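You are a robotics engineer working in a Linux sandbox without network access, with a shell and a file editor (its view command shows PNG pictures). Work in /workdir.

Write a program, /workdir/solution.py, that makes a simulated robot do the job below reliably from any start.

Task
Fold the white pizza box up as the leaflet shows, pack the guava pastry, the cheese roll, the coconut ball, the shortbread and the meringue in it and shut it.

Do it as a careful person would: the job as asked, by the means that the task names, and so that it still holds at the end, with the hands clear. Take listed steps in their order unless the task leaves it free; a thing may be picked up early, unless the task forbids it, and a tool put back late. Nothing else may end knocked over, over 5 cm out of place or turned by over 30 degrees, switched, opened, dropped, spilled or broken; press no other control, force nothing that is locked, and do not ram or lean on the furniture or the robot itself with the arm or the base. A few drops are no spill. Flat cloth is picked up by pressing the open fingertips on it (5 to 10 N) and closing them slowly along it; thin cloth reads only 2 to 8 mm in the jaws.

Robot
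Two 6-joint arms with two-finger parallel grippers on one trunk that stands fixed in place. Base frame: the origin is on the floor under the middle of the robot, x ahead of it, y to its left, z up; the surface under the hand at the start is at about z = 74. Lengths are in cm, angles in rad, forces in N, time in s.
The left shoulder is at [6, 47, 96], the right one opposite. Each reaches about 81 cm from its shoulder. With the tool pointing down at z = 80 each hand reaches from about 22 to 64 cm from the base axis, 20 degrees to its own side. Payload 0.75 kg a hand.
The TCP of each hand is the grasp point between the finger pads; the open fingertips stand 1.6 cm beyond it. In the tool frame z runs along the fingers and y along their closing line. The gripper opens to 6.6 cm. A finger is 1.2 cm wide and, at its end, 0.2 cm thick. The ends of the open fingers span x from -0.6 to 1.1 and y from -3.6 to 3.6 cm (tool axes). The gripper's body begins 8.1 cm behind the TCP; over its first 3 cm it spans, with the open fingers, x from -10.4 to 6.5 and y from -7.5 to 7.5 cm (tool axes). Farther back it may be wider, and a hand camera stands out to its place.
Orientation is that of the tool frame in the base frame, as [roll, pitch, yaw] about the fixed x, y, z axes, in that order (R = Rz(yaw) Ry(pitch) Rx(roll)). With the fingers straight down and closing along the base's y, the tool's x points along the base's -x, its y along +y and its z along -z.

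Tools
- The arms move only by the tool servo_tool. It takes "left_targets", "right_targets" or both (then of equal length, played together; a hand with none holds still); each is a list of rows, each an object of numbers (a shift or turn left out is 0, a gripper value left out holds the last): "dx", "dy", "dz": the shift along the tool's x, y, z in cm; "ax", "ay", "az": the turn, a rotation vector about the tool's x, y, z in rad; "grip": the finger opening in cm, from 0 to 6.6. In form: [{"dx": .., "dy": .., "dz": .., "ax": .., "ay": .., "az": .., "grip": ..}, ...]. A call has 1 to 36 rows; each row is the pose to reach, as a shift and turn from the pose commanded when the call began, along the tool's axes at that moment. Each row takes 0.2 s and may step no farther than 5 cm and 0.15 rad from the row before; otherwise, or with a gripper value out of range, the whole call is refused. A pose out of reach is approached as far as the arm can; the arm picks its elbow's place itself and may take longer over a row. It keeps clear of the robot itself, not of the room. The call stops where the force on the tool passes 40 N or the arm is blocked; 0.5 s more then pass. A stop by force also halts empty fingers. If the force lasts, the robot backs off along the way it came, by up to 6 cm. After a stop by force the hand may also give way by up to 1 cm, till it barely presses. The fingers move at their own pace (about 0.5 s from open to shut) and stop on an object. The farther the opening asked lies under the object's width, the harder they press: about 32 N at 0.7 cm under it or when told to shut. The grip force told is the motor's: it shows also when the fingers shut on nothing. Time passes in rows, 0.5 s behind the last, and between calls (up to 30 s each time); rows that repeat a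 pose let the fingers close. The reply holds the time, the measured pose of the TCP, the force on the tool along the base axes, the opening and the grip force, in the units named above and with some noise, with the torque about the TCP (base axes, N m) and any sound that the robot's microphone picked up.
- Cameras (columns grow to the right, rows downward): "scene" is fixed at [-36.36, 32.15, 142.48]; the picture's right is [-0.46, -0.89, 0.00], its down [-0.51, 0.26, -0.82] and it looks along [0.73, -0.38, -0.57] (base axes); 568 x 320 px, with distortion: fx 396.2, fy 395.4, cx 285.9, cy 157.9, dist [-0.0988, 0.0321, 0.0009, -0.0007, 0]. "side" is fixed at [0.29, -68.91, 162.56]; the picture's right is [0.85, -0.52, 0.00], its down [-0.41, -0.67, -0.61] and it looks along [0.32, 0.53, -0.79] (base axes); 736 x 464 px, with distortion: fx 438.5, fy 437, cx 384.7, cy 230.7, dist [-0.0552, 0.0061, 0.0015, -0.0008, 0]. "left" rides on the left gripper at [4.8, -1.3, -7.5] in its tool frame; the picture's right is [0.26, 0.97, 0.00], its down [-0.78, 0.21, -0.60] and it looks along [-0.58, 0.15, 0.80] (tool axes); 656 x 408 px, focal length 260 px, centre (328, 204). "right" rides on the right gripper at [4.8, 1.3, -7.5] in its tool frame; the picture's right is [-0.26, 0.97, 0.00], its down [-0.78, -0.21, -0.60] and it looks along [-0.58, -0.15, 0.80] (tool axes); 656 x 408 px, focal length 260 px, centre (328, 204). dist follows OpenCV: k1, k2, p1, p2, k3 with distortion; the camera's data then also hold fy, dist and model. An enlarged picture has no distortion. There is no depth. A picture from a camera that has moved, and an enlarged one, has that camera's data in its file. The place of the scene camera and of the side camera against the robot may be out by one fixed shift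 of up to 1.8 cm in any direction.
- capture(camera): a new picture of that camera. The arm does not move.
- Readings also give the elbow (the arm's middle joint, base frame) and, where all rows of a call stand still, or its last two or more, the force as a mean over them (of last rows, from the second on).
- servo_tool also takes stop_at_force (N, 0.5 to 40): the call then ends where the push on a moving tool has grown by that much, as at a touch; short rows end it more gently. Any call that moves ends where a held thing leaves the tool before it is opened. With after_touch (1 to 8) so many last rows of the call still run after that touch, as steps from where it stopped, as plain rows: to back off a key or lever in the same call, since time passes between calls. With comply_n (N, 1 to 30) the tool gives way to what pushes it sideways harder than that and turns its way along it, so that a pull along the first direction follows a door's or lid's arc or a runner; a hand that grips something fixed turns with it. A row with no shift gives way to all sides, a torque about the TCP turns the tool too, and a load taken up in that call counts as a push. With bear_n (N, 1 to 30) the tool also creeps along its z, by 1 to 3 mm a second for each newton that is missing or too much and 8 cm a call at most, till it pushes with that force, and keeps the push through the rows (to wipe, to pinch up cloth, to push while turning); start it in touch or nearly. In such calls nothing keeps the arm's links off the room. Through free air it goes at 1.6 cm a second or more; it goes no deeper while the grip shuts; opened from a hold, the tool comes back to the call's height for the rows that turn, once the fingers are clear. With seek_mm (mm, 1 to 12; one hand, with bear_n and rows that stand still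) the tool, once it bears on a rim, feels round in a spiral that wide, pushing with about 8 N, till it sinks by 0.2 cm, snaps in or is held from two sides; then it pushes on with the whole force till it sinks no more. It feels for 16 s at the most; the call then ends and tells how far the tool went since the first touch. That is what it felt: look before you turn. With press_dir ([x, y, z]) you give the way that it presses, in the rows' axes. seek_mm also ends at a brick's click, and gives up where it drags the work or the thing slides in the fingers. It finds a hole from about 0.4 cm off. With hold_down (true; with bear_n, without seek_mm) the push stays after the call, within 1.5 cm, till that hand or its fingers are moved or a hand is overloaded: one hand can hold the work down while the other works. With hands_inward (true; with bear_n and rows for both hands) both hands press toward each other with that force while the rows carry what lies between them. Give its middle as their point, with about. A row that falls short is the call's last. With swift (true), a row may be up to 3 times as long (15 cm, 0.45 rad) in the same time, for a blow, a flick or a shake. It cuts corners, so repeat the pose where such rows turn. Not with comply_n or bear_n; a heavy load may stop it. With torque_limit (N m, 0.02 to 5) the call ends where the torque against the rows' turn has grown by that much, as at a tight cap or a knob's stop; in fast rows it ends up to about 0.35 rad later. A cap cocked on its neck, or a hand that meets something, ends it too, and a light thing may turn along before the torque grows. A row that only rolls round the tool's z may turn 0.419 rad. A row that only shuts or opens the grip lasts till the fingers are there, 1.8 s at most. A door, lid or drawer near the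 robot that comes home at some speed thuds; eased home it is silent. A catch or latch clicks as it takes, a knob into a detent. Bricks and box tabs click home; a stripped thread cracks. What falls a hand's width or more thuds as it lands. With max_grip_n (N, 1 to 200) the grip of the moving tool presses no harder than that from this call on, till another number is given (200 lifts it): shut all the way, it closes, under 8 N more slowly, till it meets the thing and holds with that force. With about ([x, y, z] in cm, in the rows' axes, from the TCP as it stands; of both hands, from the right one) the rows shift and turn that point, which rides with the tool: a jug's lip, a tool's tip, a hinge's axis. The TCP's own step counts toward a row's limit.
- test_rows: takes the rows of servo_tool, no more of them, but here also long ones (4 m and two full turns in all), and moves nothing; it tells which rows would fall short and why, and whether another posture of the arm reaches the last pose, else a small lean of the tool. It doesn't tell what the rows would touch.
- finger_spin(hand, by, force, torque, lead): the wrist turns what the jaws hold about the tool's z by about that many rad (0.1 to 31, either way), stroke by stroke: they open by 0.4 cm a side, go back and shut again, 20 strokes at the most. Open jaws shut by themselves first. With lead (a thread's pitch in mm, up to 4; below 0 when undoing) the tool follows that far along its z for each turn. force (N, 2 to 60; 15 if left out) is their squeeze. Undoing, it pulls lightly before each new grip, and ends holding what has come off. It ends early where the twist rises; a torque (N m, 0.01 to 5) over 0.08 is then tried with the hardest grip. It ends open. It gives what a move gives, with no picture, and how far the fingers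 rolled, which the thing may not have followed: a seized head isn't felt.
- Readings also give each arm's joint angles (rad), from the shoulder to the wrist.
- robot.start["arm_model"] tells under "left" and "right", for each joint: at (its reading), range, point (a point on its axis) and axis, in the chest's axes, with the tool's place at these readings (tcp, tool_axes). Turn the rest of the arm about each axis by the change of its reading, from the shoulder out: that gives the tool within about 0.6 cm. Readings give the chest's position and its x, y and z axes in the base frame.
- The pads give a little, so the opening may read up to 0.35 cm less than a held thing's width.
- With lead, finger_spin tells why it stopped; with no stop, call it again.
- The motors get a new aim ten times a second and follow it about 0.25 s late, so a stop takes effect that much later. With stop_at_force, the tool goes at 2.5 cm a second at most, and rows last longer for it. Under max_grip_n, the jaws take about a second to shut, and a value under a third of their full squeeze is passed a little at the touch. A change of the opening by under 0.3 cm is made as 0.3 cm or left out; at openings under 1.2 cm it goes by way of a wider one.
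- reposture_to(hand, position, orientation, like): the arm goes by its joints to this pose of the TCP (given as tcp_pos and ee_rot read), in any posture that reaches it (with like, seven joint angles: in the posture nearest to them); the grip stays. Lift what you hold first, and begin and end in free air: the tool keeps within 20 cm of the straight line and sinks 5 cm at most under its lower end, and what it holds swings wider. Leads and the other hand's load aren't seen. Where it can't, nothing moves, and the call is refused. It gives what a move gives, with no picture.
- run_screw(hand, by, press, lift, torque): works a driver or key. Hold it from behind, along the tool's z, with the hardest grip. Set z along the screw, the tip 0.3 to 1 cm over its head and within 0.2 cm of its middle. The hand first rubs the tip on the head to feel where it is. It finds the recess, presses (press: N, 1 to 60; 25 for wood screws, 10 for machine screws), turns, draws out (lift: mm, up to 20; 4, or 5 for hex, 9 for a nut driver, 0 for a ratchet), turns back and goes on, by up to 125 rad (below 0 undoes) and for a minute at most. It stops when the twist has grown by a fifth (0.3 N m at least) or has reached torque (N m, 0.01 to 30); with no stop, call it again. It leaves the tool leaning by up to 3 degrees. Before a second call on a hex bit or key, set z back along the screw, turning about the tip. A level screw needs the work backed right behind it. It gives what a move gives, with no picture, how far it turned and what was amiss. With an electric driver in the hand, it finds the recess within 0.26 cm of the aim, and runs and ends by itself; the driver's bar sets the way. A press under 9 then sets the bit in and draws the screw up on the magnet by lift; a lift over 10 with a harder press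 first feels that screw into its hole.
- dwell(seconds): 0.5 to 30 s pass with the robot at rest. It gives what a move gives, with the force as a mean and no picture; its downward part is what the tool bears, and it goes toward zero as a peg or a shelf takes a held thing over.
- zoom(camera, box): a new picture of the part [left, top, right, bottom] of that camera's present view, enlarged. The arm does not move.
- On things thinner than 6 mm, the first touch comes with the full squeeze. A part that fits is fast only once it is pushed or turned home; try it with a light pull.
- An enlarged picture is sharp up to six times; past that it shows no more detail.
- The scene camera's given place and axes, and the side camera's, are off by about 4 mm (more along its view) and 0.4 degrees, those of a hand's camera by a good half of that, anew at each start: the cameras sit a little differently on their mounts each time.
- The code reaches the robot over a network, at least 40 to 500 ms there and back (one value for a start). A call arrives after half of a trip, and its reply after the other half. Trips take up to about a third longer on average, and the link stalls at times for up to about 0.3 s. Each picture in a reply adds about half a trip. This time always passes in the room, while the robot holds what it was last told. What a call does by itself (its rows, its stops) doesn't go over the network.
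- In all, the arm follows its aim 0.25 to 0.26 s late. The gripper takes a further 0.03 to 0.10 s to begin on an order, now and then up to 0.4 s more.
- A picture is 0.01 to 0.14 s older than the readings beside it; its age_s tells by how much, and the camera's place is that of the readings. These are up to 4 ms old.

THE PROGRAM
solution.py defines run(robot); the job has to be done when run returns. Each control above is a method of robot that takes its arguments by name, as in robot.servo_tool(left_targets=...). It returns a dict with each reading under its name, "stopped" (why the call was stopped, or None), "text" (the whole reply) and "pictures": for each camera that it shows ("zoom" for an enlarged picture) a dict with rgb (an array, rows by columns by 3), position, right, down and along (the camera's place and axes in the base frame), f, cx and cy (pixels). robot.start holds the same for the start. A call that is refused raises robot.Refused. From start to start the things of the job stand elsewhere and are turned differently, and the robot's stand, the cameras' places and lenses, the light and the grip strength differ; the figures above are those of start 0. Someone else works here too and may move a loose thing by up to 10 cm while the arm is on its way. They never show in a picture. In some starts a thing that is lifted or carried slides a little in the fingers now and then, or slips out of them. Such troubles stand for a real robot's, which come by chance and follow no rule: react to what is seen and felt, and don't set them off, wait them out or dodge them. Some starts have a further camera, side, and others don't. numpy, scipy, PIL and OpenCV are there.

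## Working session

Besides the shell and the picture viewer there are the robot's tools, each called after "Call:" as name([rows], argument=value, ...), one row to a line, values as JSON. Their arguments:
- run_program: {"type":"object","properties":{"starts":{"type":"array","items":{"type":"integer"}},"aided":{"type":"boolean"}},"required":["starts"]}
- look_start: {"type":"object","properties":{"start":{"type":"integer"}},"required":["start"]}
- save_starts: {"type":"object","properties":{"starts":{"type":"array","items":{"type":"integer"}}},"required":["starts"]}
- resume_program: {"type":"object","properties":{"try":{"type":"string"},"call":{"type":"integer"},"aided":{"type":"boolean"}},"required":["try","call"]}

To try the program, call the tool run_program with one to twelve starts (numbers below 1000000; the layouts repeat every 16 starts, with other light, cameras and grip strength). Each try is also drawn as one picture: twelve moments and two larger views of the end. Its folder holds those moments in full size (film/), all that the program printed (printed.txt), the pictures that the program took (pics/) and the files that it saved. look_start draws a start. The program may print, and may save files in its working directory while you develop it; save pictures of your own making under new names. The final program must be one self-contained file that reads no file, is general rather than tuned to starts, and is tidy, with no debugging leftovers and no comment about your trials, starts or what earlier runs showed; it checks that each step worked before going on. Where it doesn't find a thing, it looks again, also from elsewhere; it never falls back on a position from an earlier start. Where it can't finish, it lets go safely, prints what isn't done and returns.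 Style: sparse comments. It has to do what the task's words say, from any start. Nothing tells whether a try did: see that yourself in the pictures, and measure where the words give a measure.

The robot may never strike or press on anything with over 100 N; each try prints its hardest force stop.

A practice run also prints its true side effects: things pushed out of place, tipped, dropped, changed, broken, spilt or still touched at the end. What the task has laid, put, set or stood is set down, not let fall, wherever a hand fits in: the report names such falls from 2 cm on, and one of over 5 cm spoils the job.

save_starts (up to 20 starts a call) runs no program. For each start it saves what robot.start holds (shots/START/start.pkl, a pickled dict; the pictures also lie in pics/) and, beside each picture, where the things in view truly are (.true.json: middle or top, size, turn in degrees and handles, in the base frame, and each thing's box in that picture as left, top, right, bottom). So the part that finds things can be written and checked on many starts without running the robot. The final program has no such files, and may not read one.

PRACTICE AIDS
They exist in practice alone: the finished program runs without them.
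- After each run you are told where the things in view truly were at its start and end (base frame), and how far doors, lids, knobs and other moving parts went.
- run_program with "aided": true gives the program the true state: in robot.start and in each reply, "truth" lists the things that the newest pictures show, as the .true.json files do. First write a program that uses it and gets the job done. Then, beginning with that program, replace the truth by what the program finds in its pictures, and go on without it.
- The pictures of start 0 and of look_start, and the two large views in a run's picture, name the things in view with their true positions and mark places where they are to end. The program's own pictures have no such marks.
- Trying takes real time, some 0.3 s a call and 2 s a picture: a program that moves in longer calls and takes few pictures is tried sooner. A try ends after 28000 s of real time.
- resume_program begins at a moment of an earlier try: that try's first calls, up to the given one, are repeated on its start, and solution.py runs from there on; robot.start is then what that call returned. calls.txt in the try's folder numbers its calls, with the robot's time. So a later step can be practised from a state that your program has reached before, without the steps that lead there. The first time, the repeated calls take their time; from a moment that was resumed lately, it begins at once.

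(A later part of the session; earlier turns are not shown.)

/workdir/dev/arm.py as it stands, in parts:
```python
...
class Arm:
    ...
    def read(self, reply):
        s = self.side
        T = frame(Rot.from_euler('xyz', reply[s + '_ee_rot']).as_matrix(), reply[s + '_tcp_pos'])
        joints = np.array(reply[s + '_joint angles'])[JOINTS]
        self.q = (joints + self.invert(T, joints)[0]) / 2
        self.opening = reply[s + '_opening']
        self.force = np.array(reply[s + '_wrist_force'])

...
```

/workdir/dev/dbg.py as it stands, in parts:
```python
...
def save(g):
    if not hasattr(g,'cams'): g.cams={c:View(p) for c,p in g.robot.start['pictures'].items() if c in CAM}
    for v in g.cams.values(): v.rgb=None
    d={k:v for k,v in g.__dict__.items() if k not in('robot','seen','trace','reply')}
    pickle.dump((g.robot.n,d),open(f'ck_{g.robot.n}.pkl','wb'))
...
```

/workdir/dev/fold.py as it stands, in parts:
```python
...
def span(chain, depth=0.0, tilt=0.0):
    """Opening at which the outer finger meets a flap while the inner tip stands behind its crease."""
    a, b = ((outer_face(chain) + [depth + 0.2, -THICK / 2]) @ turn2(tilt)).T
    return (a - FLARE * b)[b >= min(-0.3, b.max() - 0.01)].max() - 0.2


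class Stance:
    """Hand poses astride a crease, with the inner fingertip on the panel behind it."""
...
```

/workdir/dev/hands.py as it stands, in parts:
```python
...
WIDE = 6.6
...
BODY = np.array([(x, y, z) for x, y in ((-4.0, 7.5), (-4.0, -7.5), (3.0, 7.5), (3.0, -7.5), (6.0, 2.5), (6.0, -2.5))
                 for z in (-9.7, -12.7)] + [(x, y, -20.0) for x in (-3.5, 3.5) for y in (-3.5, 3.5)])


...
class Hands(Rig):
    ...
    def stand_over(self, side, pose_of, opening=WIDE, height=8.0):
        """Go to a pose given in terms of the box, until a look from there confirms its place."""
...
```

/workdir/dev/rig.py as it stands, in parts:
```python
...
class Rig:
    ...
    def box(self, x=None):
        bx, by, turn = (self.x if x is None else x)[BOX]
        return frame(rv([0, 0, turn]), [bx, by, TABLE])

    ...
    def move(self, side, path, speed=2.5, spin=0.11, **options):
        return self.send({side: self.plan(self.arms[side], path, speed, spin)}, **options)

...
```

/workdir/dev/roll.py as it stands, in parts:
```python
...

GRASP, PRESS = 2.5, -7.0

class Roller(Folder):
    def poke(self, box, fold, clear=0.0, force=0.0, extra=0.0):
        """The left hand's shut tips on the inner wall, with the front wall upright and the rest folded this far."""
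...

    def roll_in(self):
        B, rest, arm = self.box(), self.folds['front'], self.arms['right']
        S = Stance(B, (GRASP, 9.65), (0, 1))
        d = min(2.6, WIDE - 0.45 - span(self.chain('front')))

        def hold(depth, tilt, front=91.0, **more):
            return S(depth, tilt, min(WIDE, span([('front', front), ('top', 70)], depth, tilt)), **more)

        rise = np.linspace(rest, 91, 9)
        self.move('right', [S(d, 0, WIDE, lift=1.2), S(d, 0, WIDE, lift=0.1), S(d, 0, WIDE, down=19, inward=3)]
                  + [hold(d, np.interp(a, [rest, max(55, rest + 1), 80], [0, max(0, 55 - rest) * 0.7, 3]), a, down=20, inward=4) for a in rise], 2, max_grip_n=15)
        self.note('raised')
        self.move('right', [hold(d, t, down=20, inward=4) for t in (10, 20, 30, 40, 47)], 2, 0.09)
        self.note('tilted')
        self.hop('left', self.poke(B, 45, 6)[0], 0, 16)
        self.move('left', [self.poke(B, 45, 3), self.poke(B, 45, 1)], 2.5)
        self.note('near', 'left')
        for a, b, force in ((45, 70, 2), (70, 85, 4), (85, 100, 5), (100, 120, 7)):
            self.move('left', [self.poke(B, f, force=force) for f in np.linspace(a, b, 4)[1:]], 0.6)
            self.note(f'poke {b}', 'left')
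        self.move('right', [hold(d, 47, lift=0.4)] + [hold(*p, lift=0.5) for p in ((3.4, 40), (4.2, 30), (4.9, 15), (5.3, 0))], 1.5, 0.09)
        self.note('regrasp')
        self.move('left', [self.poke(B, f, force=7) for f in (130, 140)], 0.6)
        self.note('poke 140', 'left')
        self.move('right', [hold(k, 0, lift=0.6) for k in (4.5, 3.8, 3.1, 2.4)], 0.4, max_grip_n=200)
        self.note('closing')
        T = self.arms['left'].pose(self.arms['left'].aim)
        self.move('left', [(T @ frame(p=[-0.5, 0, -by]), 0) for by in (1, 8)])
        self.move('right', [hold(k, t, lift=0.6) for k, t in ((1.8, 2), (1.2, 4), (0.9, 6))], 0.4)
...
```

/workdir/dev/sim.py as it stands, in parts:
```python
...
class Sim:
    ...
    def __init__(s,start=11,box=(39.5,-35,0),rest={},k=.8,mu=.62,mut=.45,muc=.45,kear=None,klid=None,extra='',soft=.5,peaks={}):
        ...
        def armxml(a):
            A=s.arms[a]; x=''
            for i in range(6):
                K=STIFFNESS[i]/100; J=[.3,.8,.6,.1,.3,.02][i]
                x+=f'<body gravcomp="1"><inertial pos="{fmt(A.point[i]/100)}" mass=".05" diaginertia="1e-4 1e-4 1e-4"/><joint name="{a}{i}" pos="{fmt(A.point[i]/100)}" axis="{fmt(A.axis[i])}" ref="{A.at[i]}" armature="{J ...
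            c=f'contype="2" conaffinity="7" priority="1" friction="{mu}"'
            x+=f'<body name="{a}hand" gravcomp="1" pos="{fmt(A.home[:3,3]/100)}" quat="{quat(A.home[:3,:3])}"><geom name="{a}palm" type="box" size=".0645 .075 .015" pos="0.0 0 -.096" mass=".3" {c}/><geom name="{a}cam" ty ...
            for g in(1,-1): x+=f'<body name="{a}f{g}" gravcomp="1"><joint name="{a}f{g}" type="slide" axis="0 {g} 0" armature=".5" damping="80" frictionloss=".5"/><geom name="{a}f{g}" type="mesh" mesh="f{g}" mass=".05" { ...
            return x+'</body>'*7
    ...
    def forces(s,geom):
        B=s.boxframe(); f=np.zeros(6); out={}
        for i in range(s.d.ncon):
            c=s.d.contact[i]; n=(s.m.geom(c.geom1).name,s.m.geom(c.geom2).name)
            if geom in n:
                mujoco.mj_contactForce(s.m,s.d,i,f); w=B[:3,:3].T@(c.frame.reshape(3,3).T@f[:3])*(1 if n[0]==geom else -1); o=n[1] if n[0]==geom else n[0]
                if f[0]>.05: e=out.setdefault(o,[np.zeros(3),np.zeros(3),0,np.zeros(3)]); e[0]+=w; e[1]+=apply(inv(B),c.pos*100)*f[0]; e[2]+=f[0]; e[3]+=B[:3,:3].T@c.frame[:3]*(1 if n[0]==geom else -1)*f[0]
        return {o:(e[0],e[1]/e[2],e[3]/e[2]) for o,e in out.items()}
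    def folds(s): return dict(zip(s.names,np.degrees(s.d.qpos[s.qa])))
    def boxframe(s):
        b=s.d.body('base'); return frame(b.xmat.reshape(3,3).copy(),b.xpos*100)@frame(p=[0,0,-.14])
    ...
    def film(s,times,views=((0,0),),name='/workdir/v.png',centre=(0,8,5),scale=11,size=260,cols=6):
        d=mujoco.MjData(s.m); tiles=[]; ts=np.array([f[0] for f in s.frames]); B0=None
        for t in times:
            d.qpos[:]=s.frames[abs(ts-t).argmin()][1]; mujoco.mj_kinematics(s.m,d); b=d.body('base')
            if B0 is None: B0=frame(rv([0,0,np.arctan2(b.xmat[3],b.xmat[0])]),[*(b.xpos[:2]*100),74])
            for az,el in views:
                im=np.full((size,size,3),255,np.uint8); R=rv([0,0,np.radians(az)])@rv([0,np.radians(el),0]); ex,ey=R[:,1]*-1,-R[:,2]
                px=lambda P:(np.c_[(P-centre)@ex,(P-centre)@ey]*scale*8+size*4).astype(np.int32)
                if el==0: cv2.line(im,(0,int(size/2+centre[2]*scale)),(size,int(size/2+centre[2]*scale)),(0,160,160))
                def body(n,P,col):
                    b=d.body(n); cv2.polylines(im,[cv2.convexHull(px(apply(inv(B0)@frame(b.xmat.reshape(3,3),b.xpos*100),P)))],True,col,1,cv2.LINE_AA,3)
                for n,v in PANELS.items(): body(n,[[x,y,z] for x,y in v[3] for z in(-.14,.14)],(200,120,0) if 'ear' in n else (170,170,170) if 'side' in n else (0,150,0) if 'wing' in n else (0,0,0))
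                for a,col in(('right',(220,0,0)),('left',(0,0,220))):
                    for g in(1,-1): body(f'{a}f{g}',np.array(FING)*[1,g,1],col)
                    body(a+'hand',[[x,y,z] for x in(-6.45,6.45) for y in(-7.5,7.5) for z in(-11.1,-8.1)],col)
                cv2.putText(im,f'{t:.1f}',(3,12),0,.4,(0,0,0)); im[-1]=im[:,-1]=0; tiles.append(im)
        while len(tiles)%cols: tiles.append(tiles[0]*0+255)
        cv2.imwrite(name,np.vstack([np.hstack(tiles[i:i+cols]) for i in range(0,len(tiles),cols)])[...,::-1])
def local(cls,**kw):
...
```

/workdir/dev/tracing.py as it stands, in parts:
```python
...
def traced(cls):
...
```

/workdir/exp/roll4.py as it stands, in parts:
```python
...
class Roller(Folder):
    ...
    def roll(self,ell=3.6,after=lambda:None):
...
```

```bash
cd /workdir; cat > exp/t9.py <<'EOF'
import sys; sys.path[:0]=['/workdir/dev']
import dbg,sim,time
from tracing import *
from roll import *
rest=float(sys.argv[1])
s,g=sim.local(traced(Roller),box=(35,-21,0),rest={'side+':82,'side-':82,'fear+':65,'fear-':65,'bear+':62,'bear-':62,'front':rest,'top':76},peaks={'side+':160,'side-':160,'top':150})
g.stand_over('right',lambda:Stance(g.box(),(GRASP,9.65),(0,1))(2.2,0,WIDE,lift=9)[0],height=11); T0=s.d.time
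k=[0]
def hook(s):
    k[0]+=1
    if k[0]%2==0:
        f=s.folds(); B=s.boxframe()
        print(f'{s.d.time:.1f} y{B[1,3]:.2f} f{f["front"]:.0f} t{f["top"]:.0f} s{f["side+"]:.0f} e{f["fear+"]:.0f}',' | '.join(f'{n[-3:]}>{o} {v[0][1]:.1f},{v[0][2]:.1f}@{v[1][1]:.1f},{v[1][2]:.1f}' for n in('rightf1','rightf-1') for o,v in s.forces(n).items()))
s.hook=hook
class Stop(Exception): pass
def note(tag,side='right'): raise Stop
g.note=note
try: g.roll_in()
except Stop: pass
EOF
python exp/t9.py 35 | tail -16 | cut -c1-200;  python exp/t9.py 46 | tail -16 | cut -c1-200
```

```text
2.9 y-21.01 f27 t76 s69 e54 
3.1 y-21.01 f27 t76 s69 e54 f-1>base -0.7,-5.7@7.6,0.3
3.3 y-21.01 f27 t76 s69 e54 f-1>base -0.4,-19.9@7.6,0.3
3.5 y-21.01 f27 t76 s69 e54 f-1>base -0.7,-28.6@7.6,0.3
3.7 y-21.02 f28 t76 s69 e54 tf1>top -3.7,-1.7@14.0,2.5 | f-1>base 2.6,-24.7@7.6,0.3
3.9 y-21.02 f33 t76 s69 e58 tf1>top -3.5,-0.3@13.8,2.8 | f-1>base 4.6,-24.7@7.4,0.3
4.1 y-21.02 f42 t76 s69 e65 tf1>top -2.6,-0.9@13.4,3.4 | f-1>base 4.4,-25.7@7.4,0.3
4.3 y-21.02 f51 t75 s68 e72 tf1>top -2.3,0.9@12.8,3.9 | f-1>base 3.4,-25.5@7.4,0.3
4.5 y-21.18 f55 t74 s69 e75 tf1>top -4.6,-2.0@12.5,4.2 | f-1>base 0.1,-16.9@7.7,0.3
4.7 y-21.76 f56 t73 s69 e75 tf1>top -5.9,-5.0@12.4,4.2 | f-1>base -2.8,-12.8@8.4,0.3
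4.9 y-21.96 f61 t71 s69 e79 f-1>base -5.0,-16.1@8.8,0.3
5.1 y-22.03 f68 t67 s69 e86 tf1>front -3.8,-2.2@11.6,4.5 | f-1>base -3.8,-14.3@8.9,0.3
5.3 y-22.08 f71 t61 s70 e82 tf1>front -5.8,1.0@11.4,4.6 | f-1>base -2.9,-20.2@8.9,0.3 | f-1>inner 1.6,0.5@7.8,8.7
5.5 y-22.08 f71 t61 s70 e82 tf1>front -5.7,-1.0@11.4,4.6 | f-1>base -2.2,-18.8@8.9,0.3 | f-1>inner 1.0,0.3@7.8,8.7
5.7 y-22.09 f71 t61 s70 e82 tf1>front -5.5,-1.2@11.4,4.6 | f-1>base -2.1,-19.0@8.9,0.3 | f-1>inner 1.2,0.1@7.8,8.7
5.9 y-22.09 f71 t61 s70 e82 tf1>front -5.5,-2.2@11.4,4.6 | f-1>base -1.5,-18.5@8.9,0.3 | f-1>inner 0.8,0.2@7.8,8.7
2.9 y-20.98 f35 t75 s70 e61 
3.1 y-20.98 f35 t75 s70 e61 f-1>base -0.2,-14.3@7.2,0.3
3.3 y-20.98 f35 t75 s70 e61 f-1>base 0.4,-19.5@7.2,0.3
3.5 y-20.98 f35 t75 s70 e62 f-1>base 0.4,-29.2@7.2,0.3
3.7 y-20.99 f37 t75 s70 e63 tf1>top -1.9,-0.7@13.6,3.1 | f-1>base 0.8,-26.5@7.2,0.3
3.9 y-20.99 f41 t75 s69 e66 f-1>base 1.2,-25.3@7.0,0.3
4.1 y-20.99 f48 t75 s69 e70 f-1>base 1.7,-25.5@7.0,0.3
4.3 y-20.99 f56 t74 s69 e76 f-1>base 1.5,-24.2@7.0,0.3
4.5 y-21.03 f64 t72 s69 e81 tf1>front -2.6,-2.0@11.9,4.4 | f-1>base -1.9,-16.8@7.2,0.3
4.7 y-21.06 f70 t69 s69 e85 tf1>front -3.2,-2.2@11.4,4.6 | f-1>base -3.0,-15.9@7.3,0.3
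4.9 y-21.07 f76 t64 s69 e91 f-1>base -3.6,-17.6@7.4,0.3
5.1 y-21.09 f81 t60 s70 e96 tf1>front -8.0,0.1@10.5,4.9 | f-1>base -0.9,-19.2@7.4,0.3
5.3 y-21.09 f84 t54 s70 e96 tf1>front -5.3,-2.0@10.3,4.9 | f-1>base -1.3,-19.9@7.4,0.3 | f-1>inner 1.0,-0.1@6.4,8.6
5.5 y-21.10 f84 t54 s70 e96 tf1>front -5.1,-2.2@10.3,4.9 | f-1>base -1.2,-19.8@7.4,0.3 | f-1>inner 0.9,-0.2@6.4,8.6
5.7 y-21.10 f84 t54 s70 e96 tf1>front -5.3,-1.6@10.3,4.9 | f-1>base -2.4,-19.7@7.4,0.3 | f-1>inner 1.3,-0.2@6.4,8.6
5.9 y-21.10 f84 t54 s70 e96 tf1>front -5.2,-1.5@10.3,4.9 | f-1>base -1.5,-20.1@7.4,0.3 | f-1>inner 1.1,-0.1@6.4,8.6
```

```bash
cd /workdir; ls runs/031_start8 | head -20; ls runs/031_start8/film; ls start0/pics; python - <<'EOF'
from PIL import Image
im=Image.open('/workdir/start0/pics/000_side.png'); print(im.size)
a=Image.open('/workdir/shots/0/pics/000_side.png') if __import__('os').path.exists('/workdir/shots/0/pics/000_side.png') else im
b=Image.open('/workdir/shots/0/pics/000_scene.png')
W=Image.new('RGB',(1400,700))
W.paste(a.crop((180,0,530,350)).resize((700,700),Image.LANCZOS),(0,0))
W.paste(b.crop((100,0,420,320)).resize((700,700),Image.LANCZOS),(700,0))
W.save('/workdir/v.png')
EOF
```

```text
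calls.txt
ck_118.pkl
ck_119.pkl
ck_121.pkl
ck_122.pkl
ck_123.pkl
ck_124.pkl
ck_125.pkl
ck_127.pkl
ck_128.pkl
ck_129.pkl
ck_130.pkl
ck_131.pkl
ck_148.pkl
film
film.png
log.txt
look_120.pkl
look_126.pkl
look_132.pkl
00_0s.png
01_22s.png
02_48s.png
03_67s.png
04_87s.png
05_104s.png
06_139s.png
07_166s.png
08_201s.png
09_242s.png
10_303s.png
11_350s.png
000_left.json
000_left.png
000_right.json
000_right.png
000_scene.json
000_scene.png
000_side.json
000_side.png
(736, 464)
```

View /workdir/v.png

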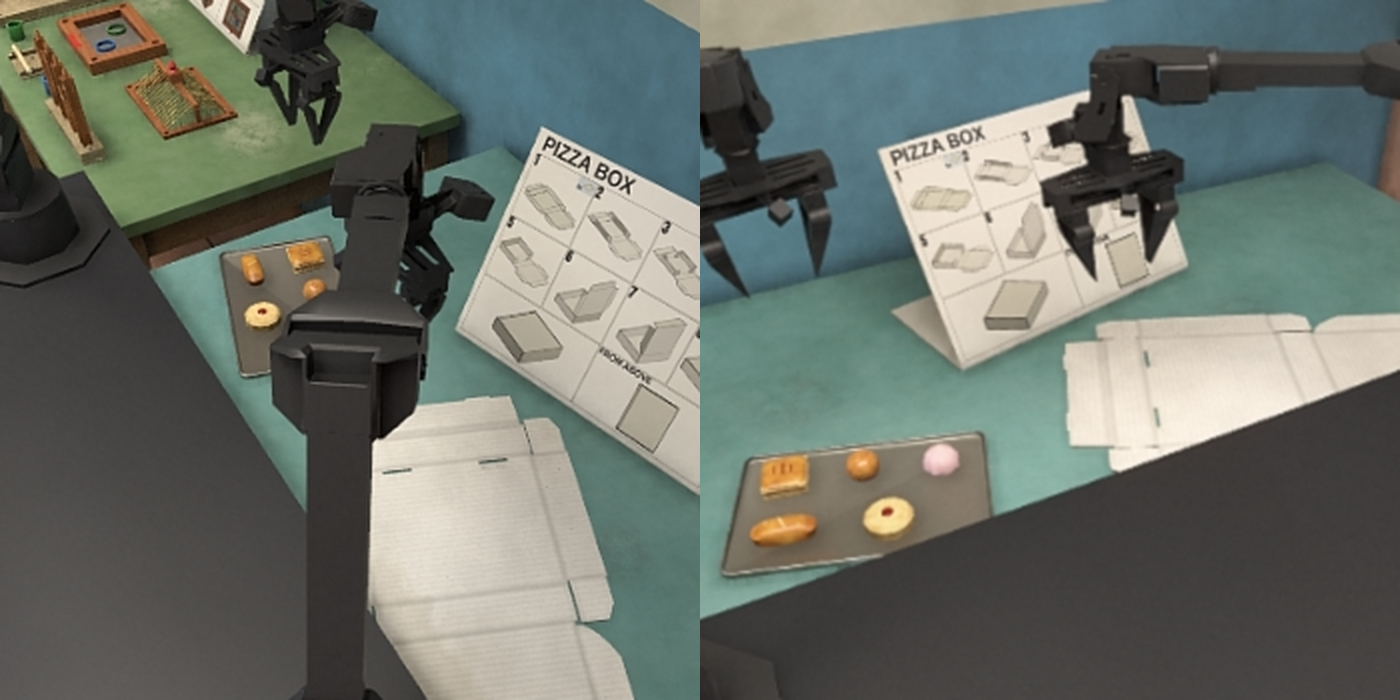

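```bash
cd /workdir
python - <<'EOF'
s=open('/workdir/dev/sim.py').read()
s=s.replace('''size=".0645 .075 .015" pos="0.0 0 -.096" mass=".3" {c}/><geom name="{a}cam" type="box" size=".015 .022 .015" pos=".055 0 -.085" mass=".01" {c}/>''',
'''size=".035 .075 .015" pos="-0.005 0 -.096" mass=".3" {c}/><geom name="{a}cam" type="box" size=".014 .014 .014" pos=".051 {.013 if a=="right" else -.013} -.085" mass=".01" {c}/><geom name="{a}dcam" type="box" size=".033 .024 .024" pos="-.072 0 -.122" mass=".01" {c}/>''')
s=s.replace("""body(a+'hand',[[x,y,z] for x in(-6.45,6.45) for y in(-7.5,7.5) for z in(-11.1,-8.1)],col)""",
"""body(a+'hand',[[x,y,z] for x in(-4,3) for y in(-7.5,7.5) for z in(-11.1,-8.1)],col); body(a+'hand',[[x,y,z] for x in(-10.4,-4) for y in(-2.4,2.4) for z in(-14.6,-9.8)],col)""")
open('/workdir/dev/sim.py','w').write(s)
s=open('/workdir/dev/hands.py').read()
s=s.replace("""for z in (-9.7, -12.7)] + [(x, y, -20.0) for x in (-3.5, 3.5) for y in (-3.5, 3.5)])""",
"""for z in (-9.7, -12.7)] + [(x, y, -20.0) for x in (-3.5, 3.5) for y in (-3.5, 3.5)]
                + [(-10.7, y, z) for y in (-2.4, 2.4) for z in (-11.5, -16.0)])""")
open('/workdir/dev/hands.py','w').write(s)
s=open('/workdir/dev/roll.py').read()
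s=s.replace("GRASP, PRESS = 2.5, -7.0","GRASP, PRESS = 4.0, -5.5")
s=s.replace("""min(WIDE, span([('front', front), ('top', 70)], depth, tilt))""","""min(WIDE, span([('front', front), ('top', 70)], depth, tilt) - 0.1)""")
s=s.replace("""np.interp(a, [rest, max(55, rest + 1), 80], [0, max(0, 55 - rest) * 0.7, 3])""","""np.interp(a, [rest, rest + 15, 91], [0, 8, 9])""")
open('/workdir/dev/roll.py','w').write(s)
EOF
cat > exp/t8.py <<'EOF'
import sys; sys.path[:0]=['/workdir/dev']
import dbg,sim,time
from tracing import *
from roll import *
s,g=sim.local(traced(Roller),muc=float(sys.argv[1]),box=(35,-21,0),rest={'side+':82,'side-':82,'fear+':75,'fear-':75,'bear+':62,'bear-':62,'front':46,'top':70},peaks={'side+':160,'side-':160,'top':150})
g.stand_over('right',lambda:Stance(g.box(),(GRASP,9.65),(0,1))(2.2,0,WIDE,lift=9)[0],height=11); T0=s.d.time
g.roll_in(); print(s.touch)
s.film(list(np.linspace(T0+2,s.d.time,24)),centre=(0,8,7),scale=11,size=260,cols=6)
EOF
python exp/t8.py 0.45 2>&1 | cut -c1-230; python exp/t8.py 0.3 2>&1 | cut -c1-230
```

```text
raised    #2 t6 r (4.0 10.0 0.8) (4.0 7.1 0.3) e(-0.0 0.1 0.0) F(10 15 15) w2.88/1 box(35.0 -21.1 -0.1 0.0 0.0) front=90 top=57 inner=-3 side+=73 side-=73 fear+=106 fear-=106 bear+=61 bear-=61
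tilted    #3 t9 r (3.9 10.3 4.0) (3.9 7.0 0.4) e(-0.1 -0.0 -0.0) F(3 6 25) w4.88/0 box(35.0 -21.2 -0.0 0.0 0.0) front=92 top=65 side+=78 side-=78 fear+=110 fear-=111 bear+=61 bear-=61
near      #5 t14 l (-5.5 7.3 9.1) (-5.5 7.3 9.1) e(0.0 -0.1 0.1) F(-4 16 2) w-0.00/0 box(35.0 -21.2 -0.0 0.0 0.0) front=92 top=65 side+=78 side-=78 fear+=109 fear-=109 bear+=61 bear-=61
poke 70   #6 t16 l (-5.6 5.6 6.6) (-5.6 5.6 6.6) e(-0.1 0.0 -0.2) F(-5 18 3) w-0.00/0 box(35.0 -21.2 -0.0 0.0 0.0) front=92 top=68 side+=80 side-=80 fear+=111 fear-=111 bear+=61 bear-=61
poke 85   #7 t17 l (-5.5 5.3 5.8) (-5.5 5.3 5.8) e(-0.0 0.0 0.0) F(-6 22 7) w-0.01/0 box(35.0 -21.2 -0.0 0.0 0.0) front=92 top=79 inner=5 side+=85 side-=85 fear+=114 fear-=114 bear+=61 bear-=61
poke 100  #8 t18 l (-5.4 5.0 5.6) (-5.4 5.0 5.6) e(0.1 -0.2 0.9) F(-8 26 13) w-0.02/0 box(35.0 -21.2 -0.0 0.0 0.0) front=92 top=77 inner=10 side+=86 side-=86 fear+=113 fear-=114 bear+=61 bear-=61
poke 120  #9 t20 l (-5.4 4.9 5.4) (-5.3 4.9 5.4) e(0.1 -0.5 1.9) F(-11 29 19) w-0.02/0 box(35.0 -21.2 -0.0 0.0 0.0) front=91 top=76 inner=14 side+=87 side-=87 fear+=113 fear-=113 bear+=61 bear-=61
regrasp   #10 t24 r (4.0 9.8 0.9) (4.0 4.4 0.9) e(0.0 0.1 0.1) F(-10 -10 3) w5.35/0 box(35.0 -21.2 -0.0 0.0 0.0) front=90 top=89 inner=12 side+=92 side-=92 fear+=111 fear-=111 bear+=61 bear-=61
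poke 140  #11 t25 l (-5.3 5.0 4.8) (-5.3 5.0 4.8) e(0.2 -1.0 2.4) F(-8 19 15) w-0.04/0 box(35.0 -21.2 -0.0 0.0 0.0) front=89 top=89 inner=12 side+=92 side-=92 fear+=111 fear-=111 bear+=61 bear-=61
closing   #12 t27 r (4.3 9.9 0.7) (4.4 5.3 0.8) e(0.3 -0.9 -0.1) F(-12 -17 5) w4.59/32 box(35.4 -21.1 1.1 0.0 0.0) front=84 top=89 inner=19 side+=92 side-=92 fear+=104 fear-=104 bear+=61 bear-=61
closed    #14 t29 r (4.1 11.4 1.4) (4.2 6.9 0.9) e(0.1 -0.1 0.2) F(10 10 -2) w4.48/32 box(35.1 -19.8 0.6 0.4 2.0) front=85 top=73 inner=42 side+=92 side-=92 fear+=104 fear-=104 bear+=61 bear-=61
squeezed  #15 t31 r (4.1 11.4 1.4) (4.1 7.0 0.9) e(0.1 -0.0 0.2) F(9 9 -2) w4.45/32 box(35.1 -20.1 0.5 0.4 2.0) front=81 top=75 inner=45 side+=89 side-=89 fear+=89 fear-=89 bear+=61 bear-=61
free      #16 t33 r (4.0 11.5 8.2) (4.0 7.1 8.3) e(0.0 -0.1 -0.0) F(-3 -4 -7) w4.43/32 box(36.1 -19.1 -1.0 5.1 17.0) front=70 top=73 inner=42 back=6 lid=7 side+=89 side-=89 fear+=89 fear-=89 bear+=61 bear-=61 wing-=4
{}
raised    #2 t6 r (4.0 10.0 0.8) (4.0 7.1 0.3) e(-0.0 0.1 0.0) F(10 15 15) w2.88/1 box(35.0 -21.1 -0.0 0.0 0.0) front=90 top=57 inner=-3 side+=74 side-=74 fear+=105 fear-=105 bear+=61 bear-=61
tilted    #3 t9 r (3.9 10.3 4.0) (3.9 7.0 0.4) e(-0.1 -0.0 -0.0) F(3 6 25) w4.88/0 box(35.0 -21.2 -0.0 0.0 0.0) front=92 top=65 side+=80 side-=80 fear+=108 fear-=108 bear+=61 bear-=61
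near      #5 t14 l (-5.5 7.3 9.1) (-5.5 7.3 9.1) e(0.0 -0.1 0.1) F(-4 16 2) w-0.00/0 box(35.0 -21.2 -0.0 0.0 0.0) front=92 top=65 side+=80 side-=80 fear+=107 fear-=107 bear+=61 bear-=61
poke 70   #6 t16 l (-5.6 5.6 6.6) (-5.6 5.6 6.6) e(-0.1 0.0 -0.2) F(-5 18 3) w-0.00/0 box(35.0 -21.2 -0.0 0.0 0.0) front=92 top=68 side+=82 side-=82 fear+=108 fear-=108 bear+=61 bear-=61
poke 85   #7 t17 l (-5.5 5.3 5.7) (-5.5 5.3 5.7) e(-0.0 0.1 -0.1) F(-6 21 7) w-0.01/0 box(35.0 -21.2 -0.0 0.0 0.0) front=91 top=79 inner=7 side+=86 side-=86 fear+=109 fear-=108 bear+=61 bear-=61
poke 100  #8 t18 l (-5.5 5.3 4.2) (-5.5 5.3 4.3) e(0.0 0.2 -0.5) F(-4 13 5) w-0.01/0 box(35.0 -21.2 -0.0 0.0 0.0) front=91 top=101 inner=7 side+=91 side-=91 fear+=90 fear-=90 bear+=61 bear-=61
poke 120  #9 t20 l (-5.4 5.7 3.1) (-5.4 5.7 3.1) e(0.1 0.2 -0.4) F(-8 22 8) w-0.01/0 box(35.0 -21.2 -0.0 0.0 0.0) front=91 top=102 inner=26 side+=91 side-=91 fear+=90 fear-=90 bear+=61 bear-=61
regrasp   #10 t24 r (4.0 9.8 0.9) (4.0 4.4 0.9) e(0.0 0.1 0.1) F(-10 -10 3) w5.35/0 box(35.0 -21.1 0.2 0.0 0.0) front=91 top=102 inner=26 side+=91 side-=91 fear+=90 fear-=90 bear+=61 bear-=61
poke 140  #11 t25 l (-5.4 6.2 2.4) (-5.3 6.2 2.4) e(0.1 0.1 -0.0) F(-9 21 8) w-0.01/0 box(35.0 -21.1 0.2 0.0 0.0) front=91 top=102 inner=40 side+=91 side-=91 fear+=90 fear-=90 bear+=61 bear-=61
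closing   #12 t27 r (4.4 9.2 0.6) (4.3 6.6 0.6) e(0.4 -0.6 -0.3) F(-9 -12 -0) w2.55/5 box(34.5 -21.3 -5.6 0.2 1.0) front=89 top=100 inner=61 side+=91 side-=91 fear+=89 fear-=89 bear+=61 bear-=61
closed    #14 t29 r (4.0 9.8 1.2) (4.0 8.7 1.1) e(0.0 0.0 0.2) F(9 10 -2) w1.08/6 box(34.4 -20.7 -3.8 0.4 2.0) front=89 top=98 inner=82 back=2 side+=90 side-=90 fear+=89 fear-=89 bear+=61 bear-=61
squeezed  #15 t31 r (4.0 9.7 1.2) (4.0 8.8 1.1) e(0.0 0.1 0.2) F(8 9 -2) w0.87/32 box(35.0 -21.1 0.1 0.4 2.0) front=89 top=98 inner=83 side+=90 side-=90 fear+=89 fear-=89 bear+=61 bear-=61
free      #16 t33 r (4.1 11.3 8.5) (4.1 7.8 8.5) e(0.1 0.1 0.3) F(-3 -4 -5) w3.50/0 box(35.0 -21.2 0.1 0.0 0.0) front=89 top=98 inner=83 side+=90 side-=90 fear+=89 fear-=89 bear+=61 bear-=61
{('leftpalm', 'rightcam'): np.float64(4.3)}
```

```bash
cd /workdir; cat > exp/t9.py <<'EOF'
import sys; sys.path[:0]=['/workdir/dev']
import dbg,sim,time
from tracing import *
from roll import *
s,g=sim.local(traced(Roller),muc=float(sys.argv[1]),box=(35,-21,0),rest={'side+':82,'side-':82,'fear+':75,'fear-':75,'bear+':62,'bear-':62,'front':46,'top':70},peaks={'side+':160,'side-':160,'top':150})
g.stand_over('right',lambda:Stance(g.box(),(GRASP,9.65),(0,1))(2.2,0,WIDE,lift=9)[0],height=11); T0=s.d.time
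class Stop(Exception): pass
def note(tag,side='right'):
    f=s.folds()
    print(tag,f'f{f["front"]:.0f} t{f["top"]:.0f} i{f["inner"]:.0f} s{f["side+"]:.0f} e{f["fear+"]:.0f}',' | '.join(f'{n}>{o} {v[0].round(1)}@{v[1].round(1)} n{v[2].round(2)}' for n in('fear+','inner') for o,v in s.forces(n).items() if o!='fear-' and(n,o)!=('inner','fear+')))
    if tag=='regrasp': raise Stop
g.note=note
try: g.roll_in()
except Stop: pass
EOF
python exp/t9.py .45 | cut -c1-420
```

```text
raised f90 t57 i-3 s73 e106 fear+>inner [-0.   0.5  0.4]@[8.9 8.4 5.7] n[-0.    0.59  0.81] | inner>rightf-1 [-0.4 -0.6 -0.1]@[5.4 5.3 7.9] n[-0.   -0.97 -0.25]
tilted f92 t65 i-1 s78 e110 fear+>inner [-0.1  0.2  0.3]@[8.4 8.1 5.4] n[0.   0.41 0.91]
near f92 t65 i-1 s78 e109 fear+>inner [-0.1  0.2  0.4]@[8.4 8.2 5.4] n[-0.    0.42  0.91]
poke 70 f92 t68 i1 s80 e111 fear+>inner [-0.3  0.3  1.2]@[8.3 8.1 5.3] n[-0.    0.33  0.94] | inner>leftf-1 [-0.2  1.   1. ]@[-5.7  6.2  6.3] n[-0.    0.33  0.94]
poke 85 f92 t79 i5 s85 e114 fear+>front [-4.2  6.6  0.5]@[11.2  9.4  3.4] n[-0.4   0.92  0.03] | fear+>inner [-0.5 -0.   5.8]@[7.8 7.9 5. ] n[0.   0.09 1.  ] | inner>leftf-1 [-0.9  2.7  4.7]@[-5.7  5.9  5.4] n[-0.    0.09  1.  ]
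poke 100 f92 t77 i10 s86 e113 fear+>front [-6.3  5.8  0.2]@[11.2  9.4  3.5] n[-0.4   0.92  0.03] | fear+>inner [-3.6 -1.4 12.4]@[7.8 7.9 5. ] n[-0.    0.02  1.  ] | inner>leftf-1 [-2.5  5.8 10.5]@[-5.5  5.6  5.3] n[0.   0.02 1.  ]
poke 120 f91 t76 i14 s87 e113 fear+>front [-7.5  6.9 -0. ]@[11.2  9.4  3.7] n[-0.4   0.92  0.02] | fear+>inner [-5.7 -2.9 17.2]@[7.9 7.6 4.9] n[-0.   -0.03  1.  ] | inner>leftf-1 [-2.2  3.8 17.1]@[-5.5  5.6  5.1] n[ 0.   -0.03  1.  ]
regrasp f90 t89 i12 s92 e111 fear+>base [-0.4  1.  -6.3]@[5.5 7.3 0.3] n[ 0. -0. -1.] | fear+>inner [-0.2 -1.5 10.1]@[7.4 7.8 4.6] n[-0.   -0.17  0.99] | inner>leftf-1 [-0.6 -1.5 11.5]@[-5.5  5.7  4.5] n[ 0.   -0.17  0.99]
```

```bash
cd /workdir; python - <<'EOF'
s=open('/workdir/dev/roll.py').read()
s=s.replace("def roll_in(self):","def roll_in(self, up=87.0):").replace("front=91.0","front=up").replace("np.linspace(rest, 91, 9)","np.linspace(rest, up, 9)").replace("rest + 15, 91]","rest + 15, up]")
open('/workdir/dev/roll.py','w').write(s)
EOF
cat > exp/t9.py <<'EOF'
import sys; sys.path[:0]=['/workdir/dev']
import dbg,sim,time
from tracing import *
from roll import *
from multiprocessing import Pool
class Stop(Exception): pass
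def job(a):
    mu,up,side=a
    s,g=sim.local(Roller,muc=mu,box=(35,-21,0),rest={'side+':side,'side-':side,'fear+':70,'fear-':70,'bear+':62,'bear-':62,'front':46,'top':70},peaks={'top':150})
    g.stand_over('right',lambda:Stance(g.box(),(GRASP,9.65),(0,1))(2.2,0,WIDE,lift=9)[0],height=11); T0=s.d.time
    out=[]
    def note(tag,side='right'):
        f=s.folds()
        if tag in('tilted','poke 85','poke 100','poke 120','regrasp','squeezed'): out.append(f'{f["front"]:.0f}/{f["top"]+f["inner"]:.0f}/s{f["side+"]:.0f}/e{f["fear+"]:.0f}')
    g.note=note
    g.roll_in(up)
    return f'{a} '+' '.join(out)
if __name__=='__main__':
    print(__import__('os').cpu_count())
    for r in Pool(8).map(job,[(mu,up,side) for mu in(.45,.6) for side in(70,82) for up in(78,82,85,88)]): print(r)
EOF
time python exp/t9.py
```

```text
2
(0.45, 78, 70) 83/63/s69/e103 87/84/s78/e123 88/90/s85/e130 86/98/s92/e132 86/99/s92/e130 81/103/s91/e124
(0.45, 82, 70) 86/63/s70/e107 89/81/s79/e124 90/88/s86/e131 89/95/s92/e133 89/96/s92/e132 81/104/s91/e122
(0.45, 85, 70) 88/63/s71/e109 90/80/s79/e125 92/87/s86/e131 91/94/s92/e133 90/94/s92/e132 82/104/s92/e122
(0.45, 88, 70) 90/62/s71/e112 92/78/s80/e126 93/83/s84/e131 93/85/s85/e131 92/88/s86/e131 81/104/s92/e122
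(0.45, 78, 82) 82/64/s69/e101 82/94/s86/e115 82/103/s92/e113 83/103/s92/e113 83/103/s92/e113 82/114/s86/e89
(0.45, 82, 82) 85/64/s71/e104 85/92/s86/e115 85/101/s92/e113 85/102/s92/e113 86/102/s92/e113 82/115/s86/e89
(0.45, 85, 82) 86/63/s72/e106 86/90/s86/e116 86/100/s92/e114 87/101/s92/e114 87/101/s92/e114 82/115/s91/e101
(0.45, 88, 82) 88/63/s73/e108 88/88/s86/e116 88/98/s92/e115 89/99/s92/e115 89/99/s92/e114 81/116/s92/e102
(0.6, 78, 70) 83/64/s69/e104 90/76/s76/e122 92/80/s80/e129 93/84/s84/e133 92/88/s86/e134 83/100/s91/e130
(0.6, 82, 70) 86/63/s70/e108 92/75/s76/e123 94/78/s80/e130 94/81/s82/e131 93/85/s84/e132 83/100/s91/e130
(0.6, 85, 70) 88/63/s71/e110 93/74/s77/e124 95/77/s80/e129 94/80/s81/e130 93/84/s84/e132 84/100/s91/e129
(0.6, 88, 70) 90/63/s71/e112 94/72/s77/e125 95/76/s80/e128 95/78/s81/e130 93/84/s83/e131 84/99/s90/e129
(0.6, 78, 82) 81/64/s69/e101 86/83/s79/e119 87/90/s85/e125 85/100/s92/e125 85/100/s92/e125 82/103/s92/e123
(0.6, 82, 82) 84/64/s70/e104 88/82/s80/e119 89/89/s86/e125 87/98/s92/e125 87/98/s92/e125 83/104/s92/e120
(0.6, 85, 82) 86/64/s71/e106 89/81/s80/e119 90/89/s86/e124 89/97/s92/e125 88/97/s92/e124 83/106/s92/e118
(0.6, 88, 82) 88/63/s73/e108 91/80/s81/e119 92/87/s86/e124 91/89/s87/e124 90/96/s92/e124 84/110/s92/e114
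real	1m3.337s
user	2m4.630s
sys	0m0.184s
```

```bash
cd /workdir; python - <<'EOF'
s=open('/workdir/dev/roll.py').read()
a=s.index("        for a, b, force in ((45, 70, 2)"); b=s.index("        self.move('right', [hold(d, 47, lift=0.4)]")
s=s[:a]+"""        self.move('left', [self.poke(B, f, force=2) for f in (55, 65, 75, 85)], 0.8)
        self.note('poke 85', 'left')
        for low, high in DITHER:
            self.move('left', [self.poke(B, low, force=4), self.poke(B, low, force=4), self.poke(B, high), self.poke(B, high)], 0.8)
            self.note(f'dither {low}', 'left')
        self.move('left', [self.poke(B, f, force=6) for f in (105, 112, 120)], 0.6)
        self.note('poke 120', 'left')
"""+s[b:]
s=s.replace("GRASP, PRESS = 4.0, -5.5","GRASP, PRESS = 4.0, -5.5\nDITHER = ((98, 88), (102, 91), (106, 94), (110, 97))")
open('/workdir/dev/roll.py','w').write(s)
s=open('/workdir/exp/t9.py').read()
s=s.replace("if tag in('tilted','poke 85','poke 100','poke 120','regrasp','squeezed')","if tag in('poke 85','poke 120','squeezed') or 'dither' in tag").replace("for up in(78,82,85,88)","for up in(80,86)").replace("Pool(8)","Pool(2)")
open('/workdir/exp/t9.py','w').write(s)
EOF
time python exp/t9.py
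```

```text
2
(0.45, 80, 70) 90/78/s77/e124 85/85/s79/e122 85/87/s82/e120 85/90/s85/e115 85/94/s88/e106 85/105/s92/e104 80/124/s90/e89
(0.45, 86, 70) 93/75/s78/e126 89/81/s79/e123 89/83/s82/e121 89/86/s85/e117 89/90/s88/e107 89/104/s92/e105 84/121/s89/e89
(0.45, 80, 82) 85/87/s83/e116 83/90/s88/e89 83/93/s88/e89 83/95/s88/e89 83/97/s89/e89 85/124/s90/e89 89/181/s90/e89
(0.45, 86, 82) 88/85/s83/e117 87/87/s88/e89 87/89/s88/e89 87/92/s89/e89 87/94/s89/e89 88/126/s90/e90 89/181/s90/e89
(0.6, 80, 70) 92/72/s75/e123 90/77/s76/e123 89/79/s77/e123 89/81/s78/e124 89/82/s79/e124 91/87/s84/e131 82/102/s91/e127
(0.6, 86, 70) 95/69/s76/e125 93/73/s76/e123 91/77/s78/e124 91/79/s78/e124 90/80/s79/e125 93/84/s84/e131 82/103/s91/e126
(0.6, 80, 82) 89/78/s78/e119 84/87/s81/e117 84/89/s84/e113 83/94/s88/e97 83/97/s89/e89 85/123/s90/e89 89/181/s90/e89
(0.6, 86, 82) 91/76/s79/e120 87/84/s84/e110 87/89/s88/e93 87/92/s89/e89 87/94/s89/e89 88/126/s90/e90 89/181/s90/e89
real	0m36.430s
user	1m10.471s
sys	0m0.162s
```

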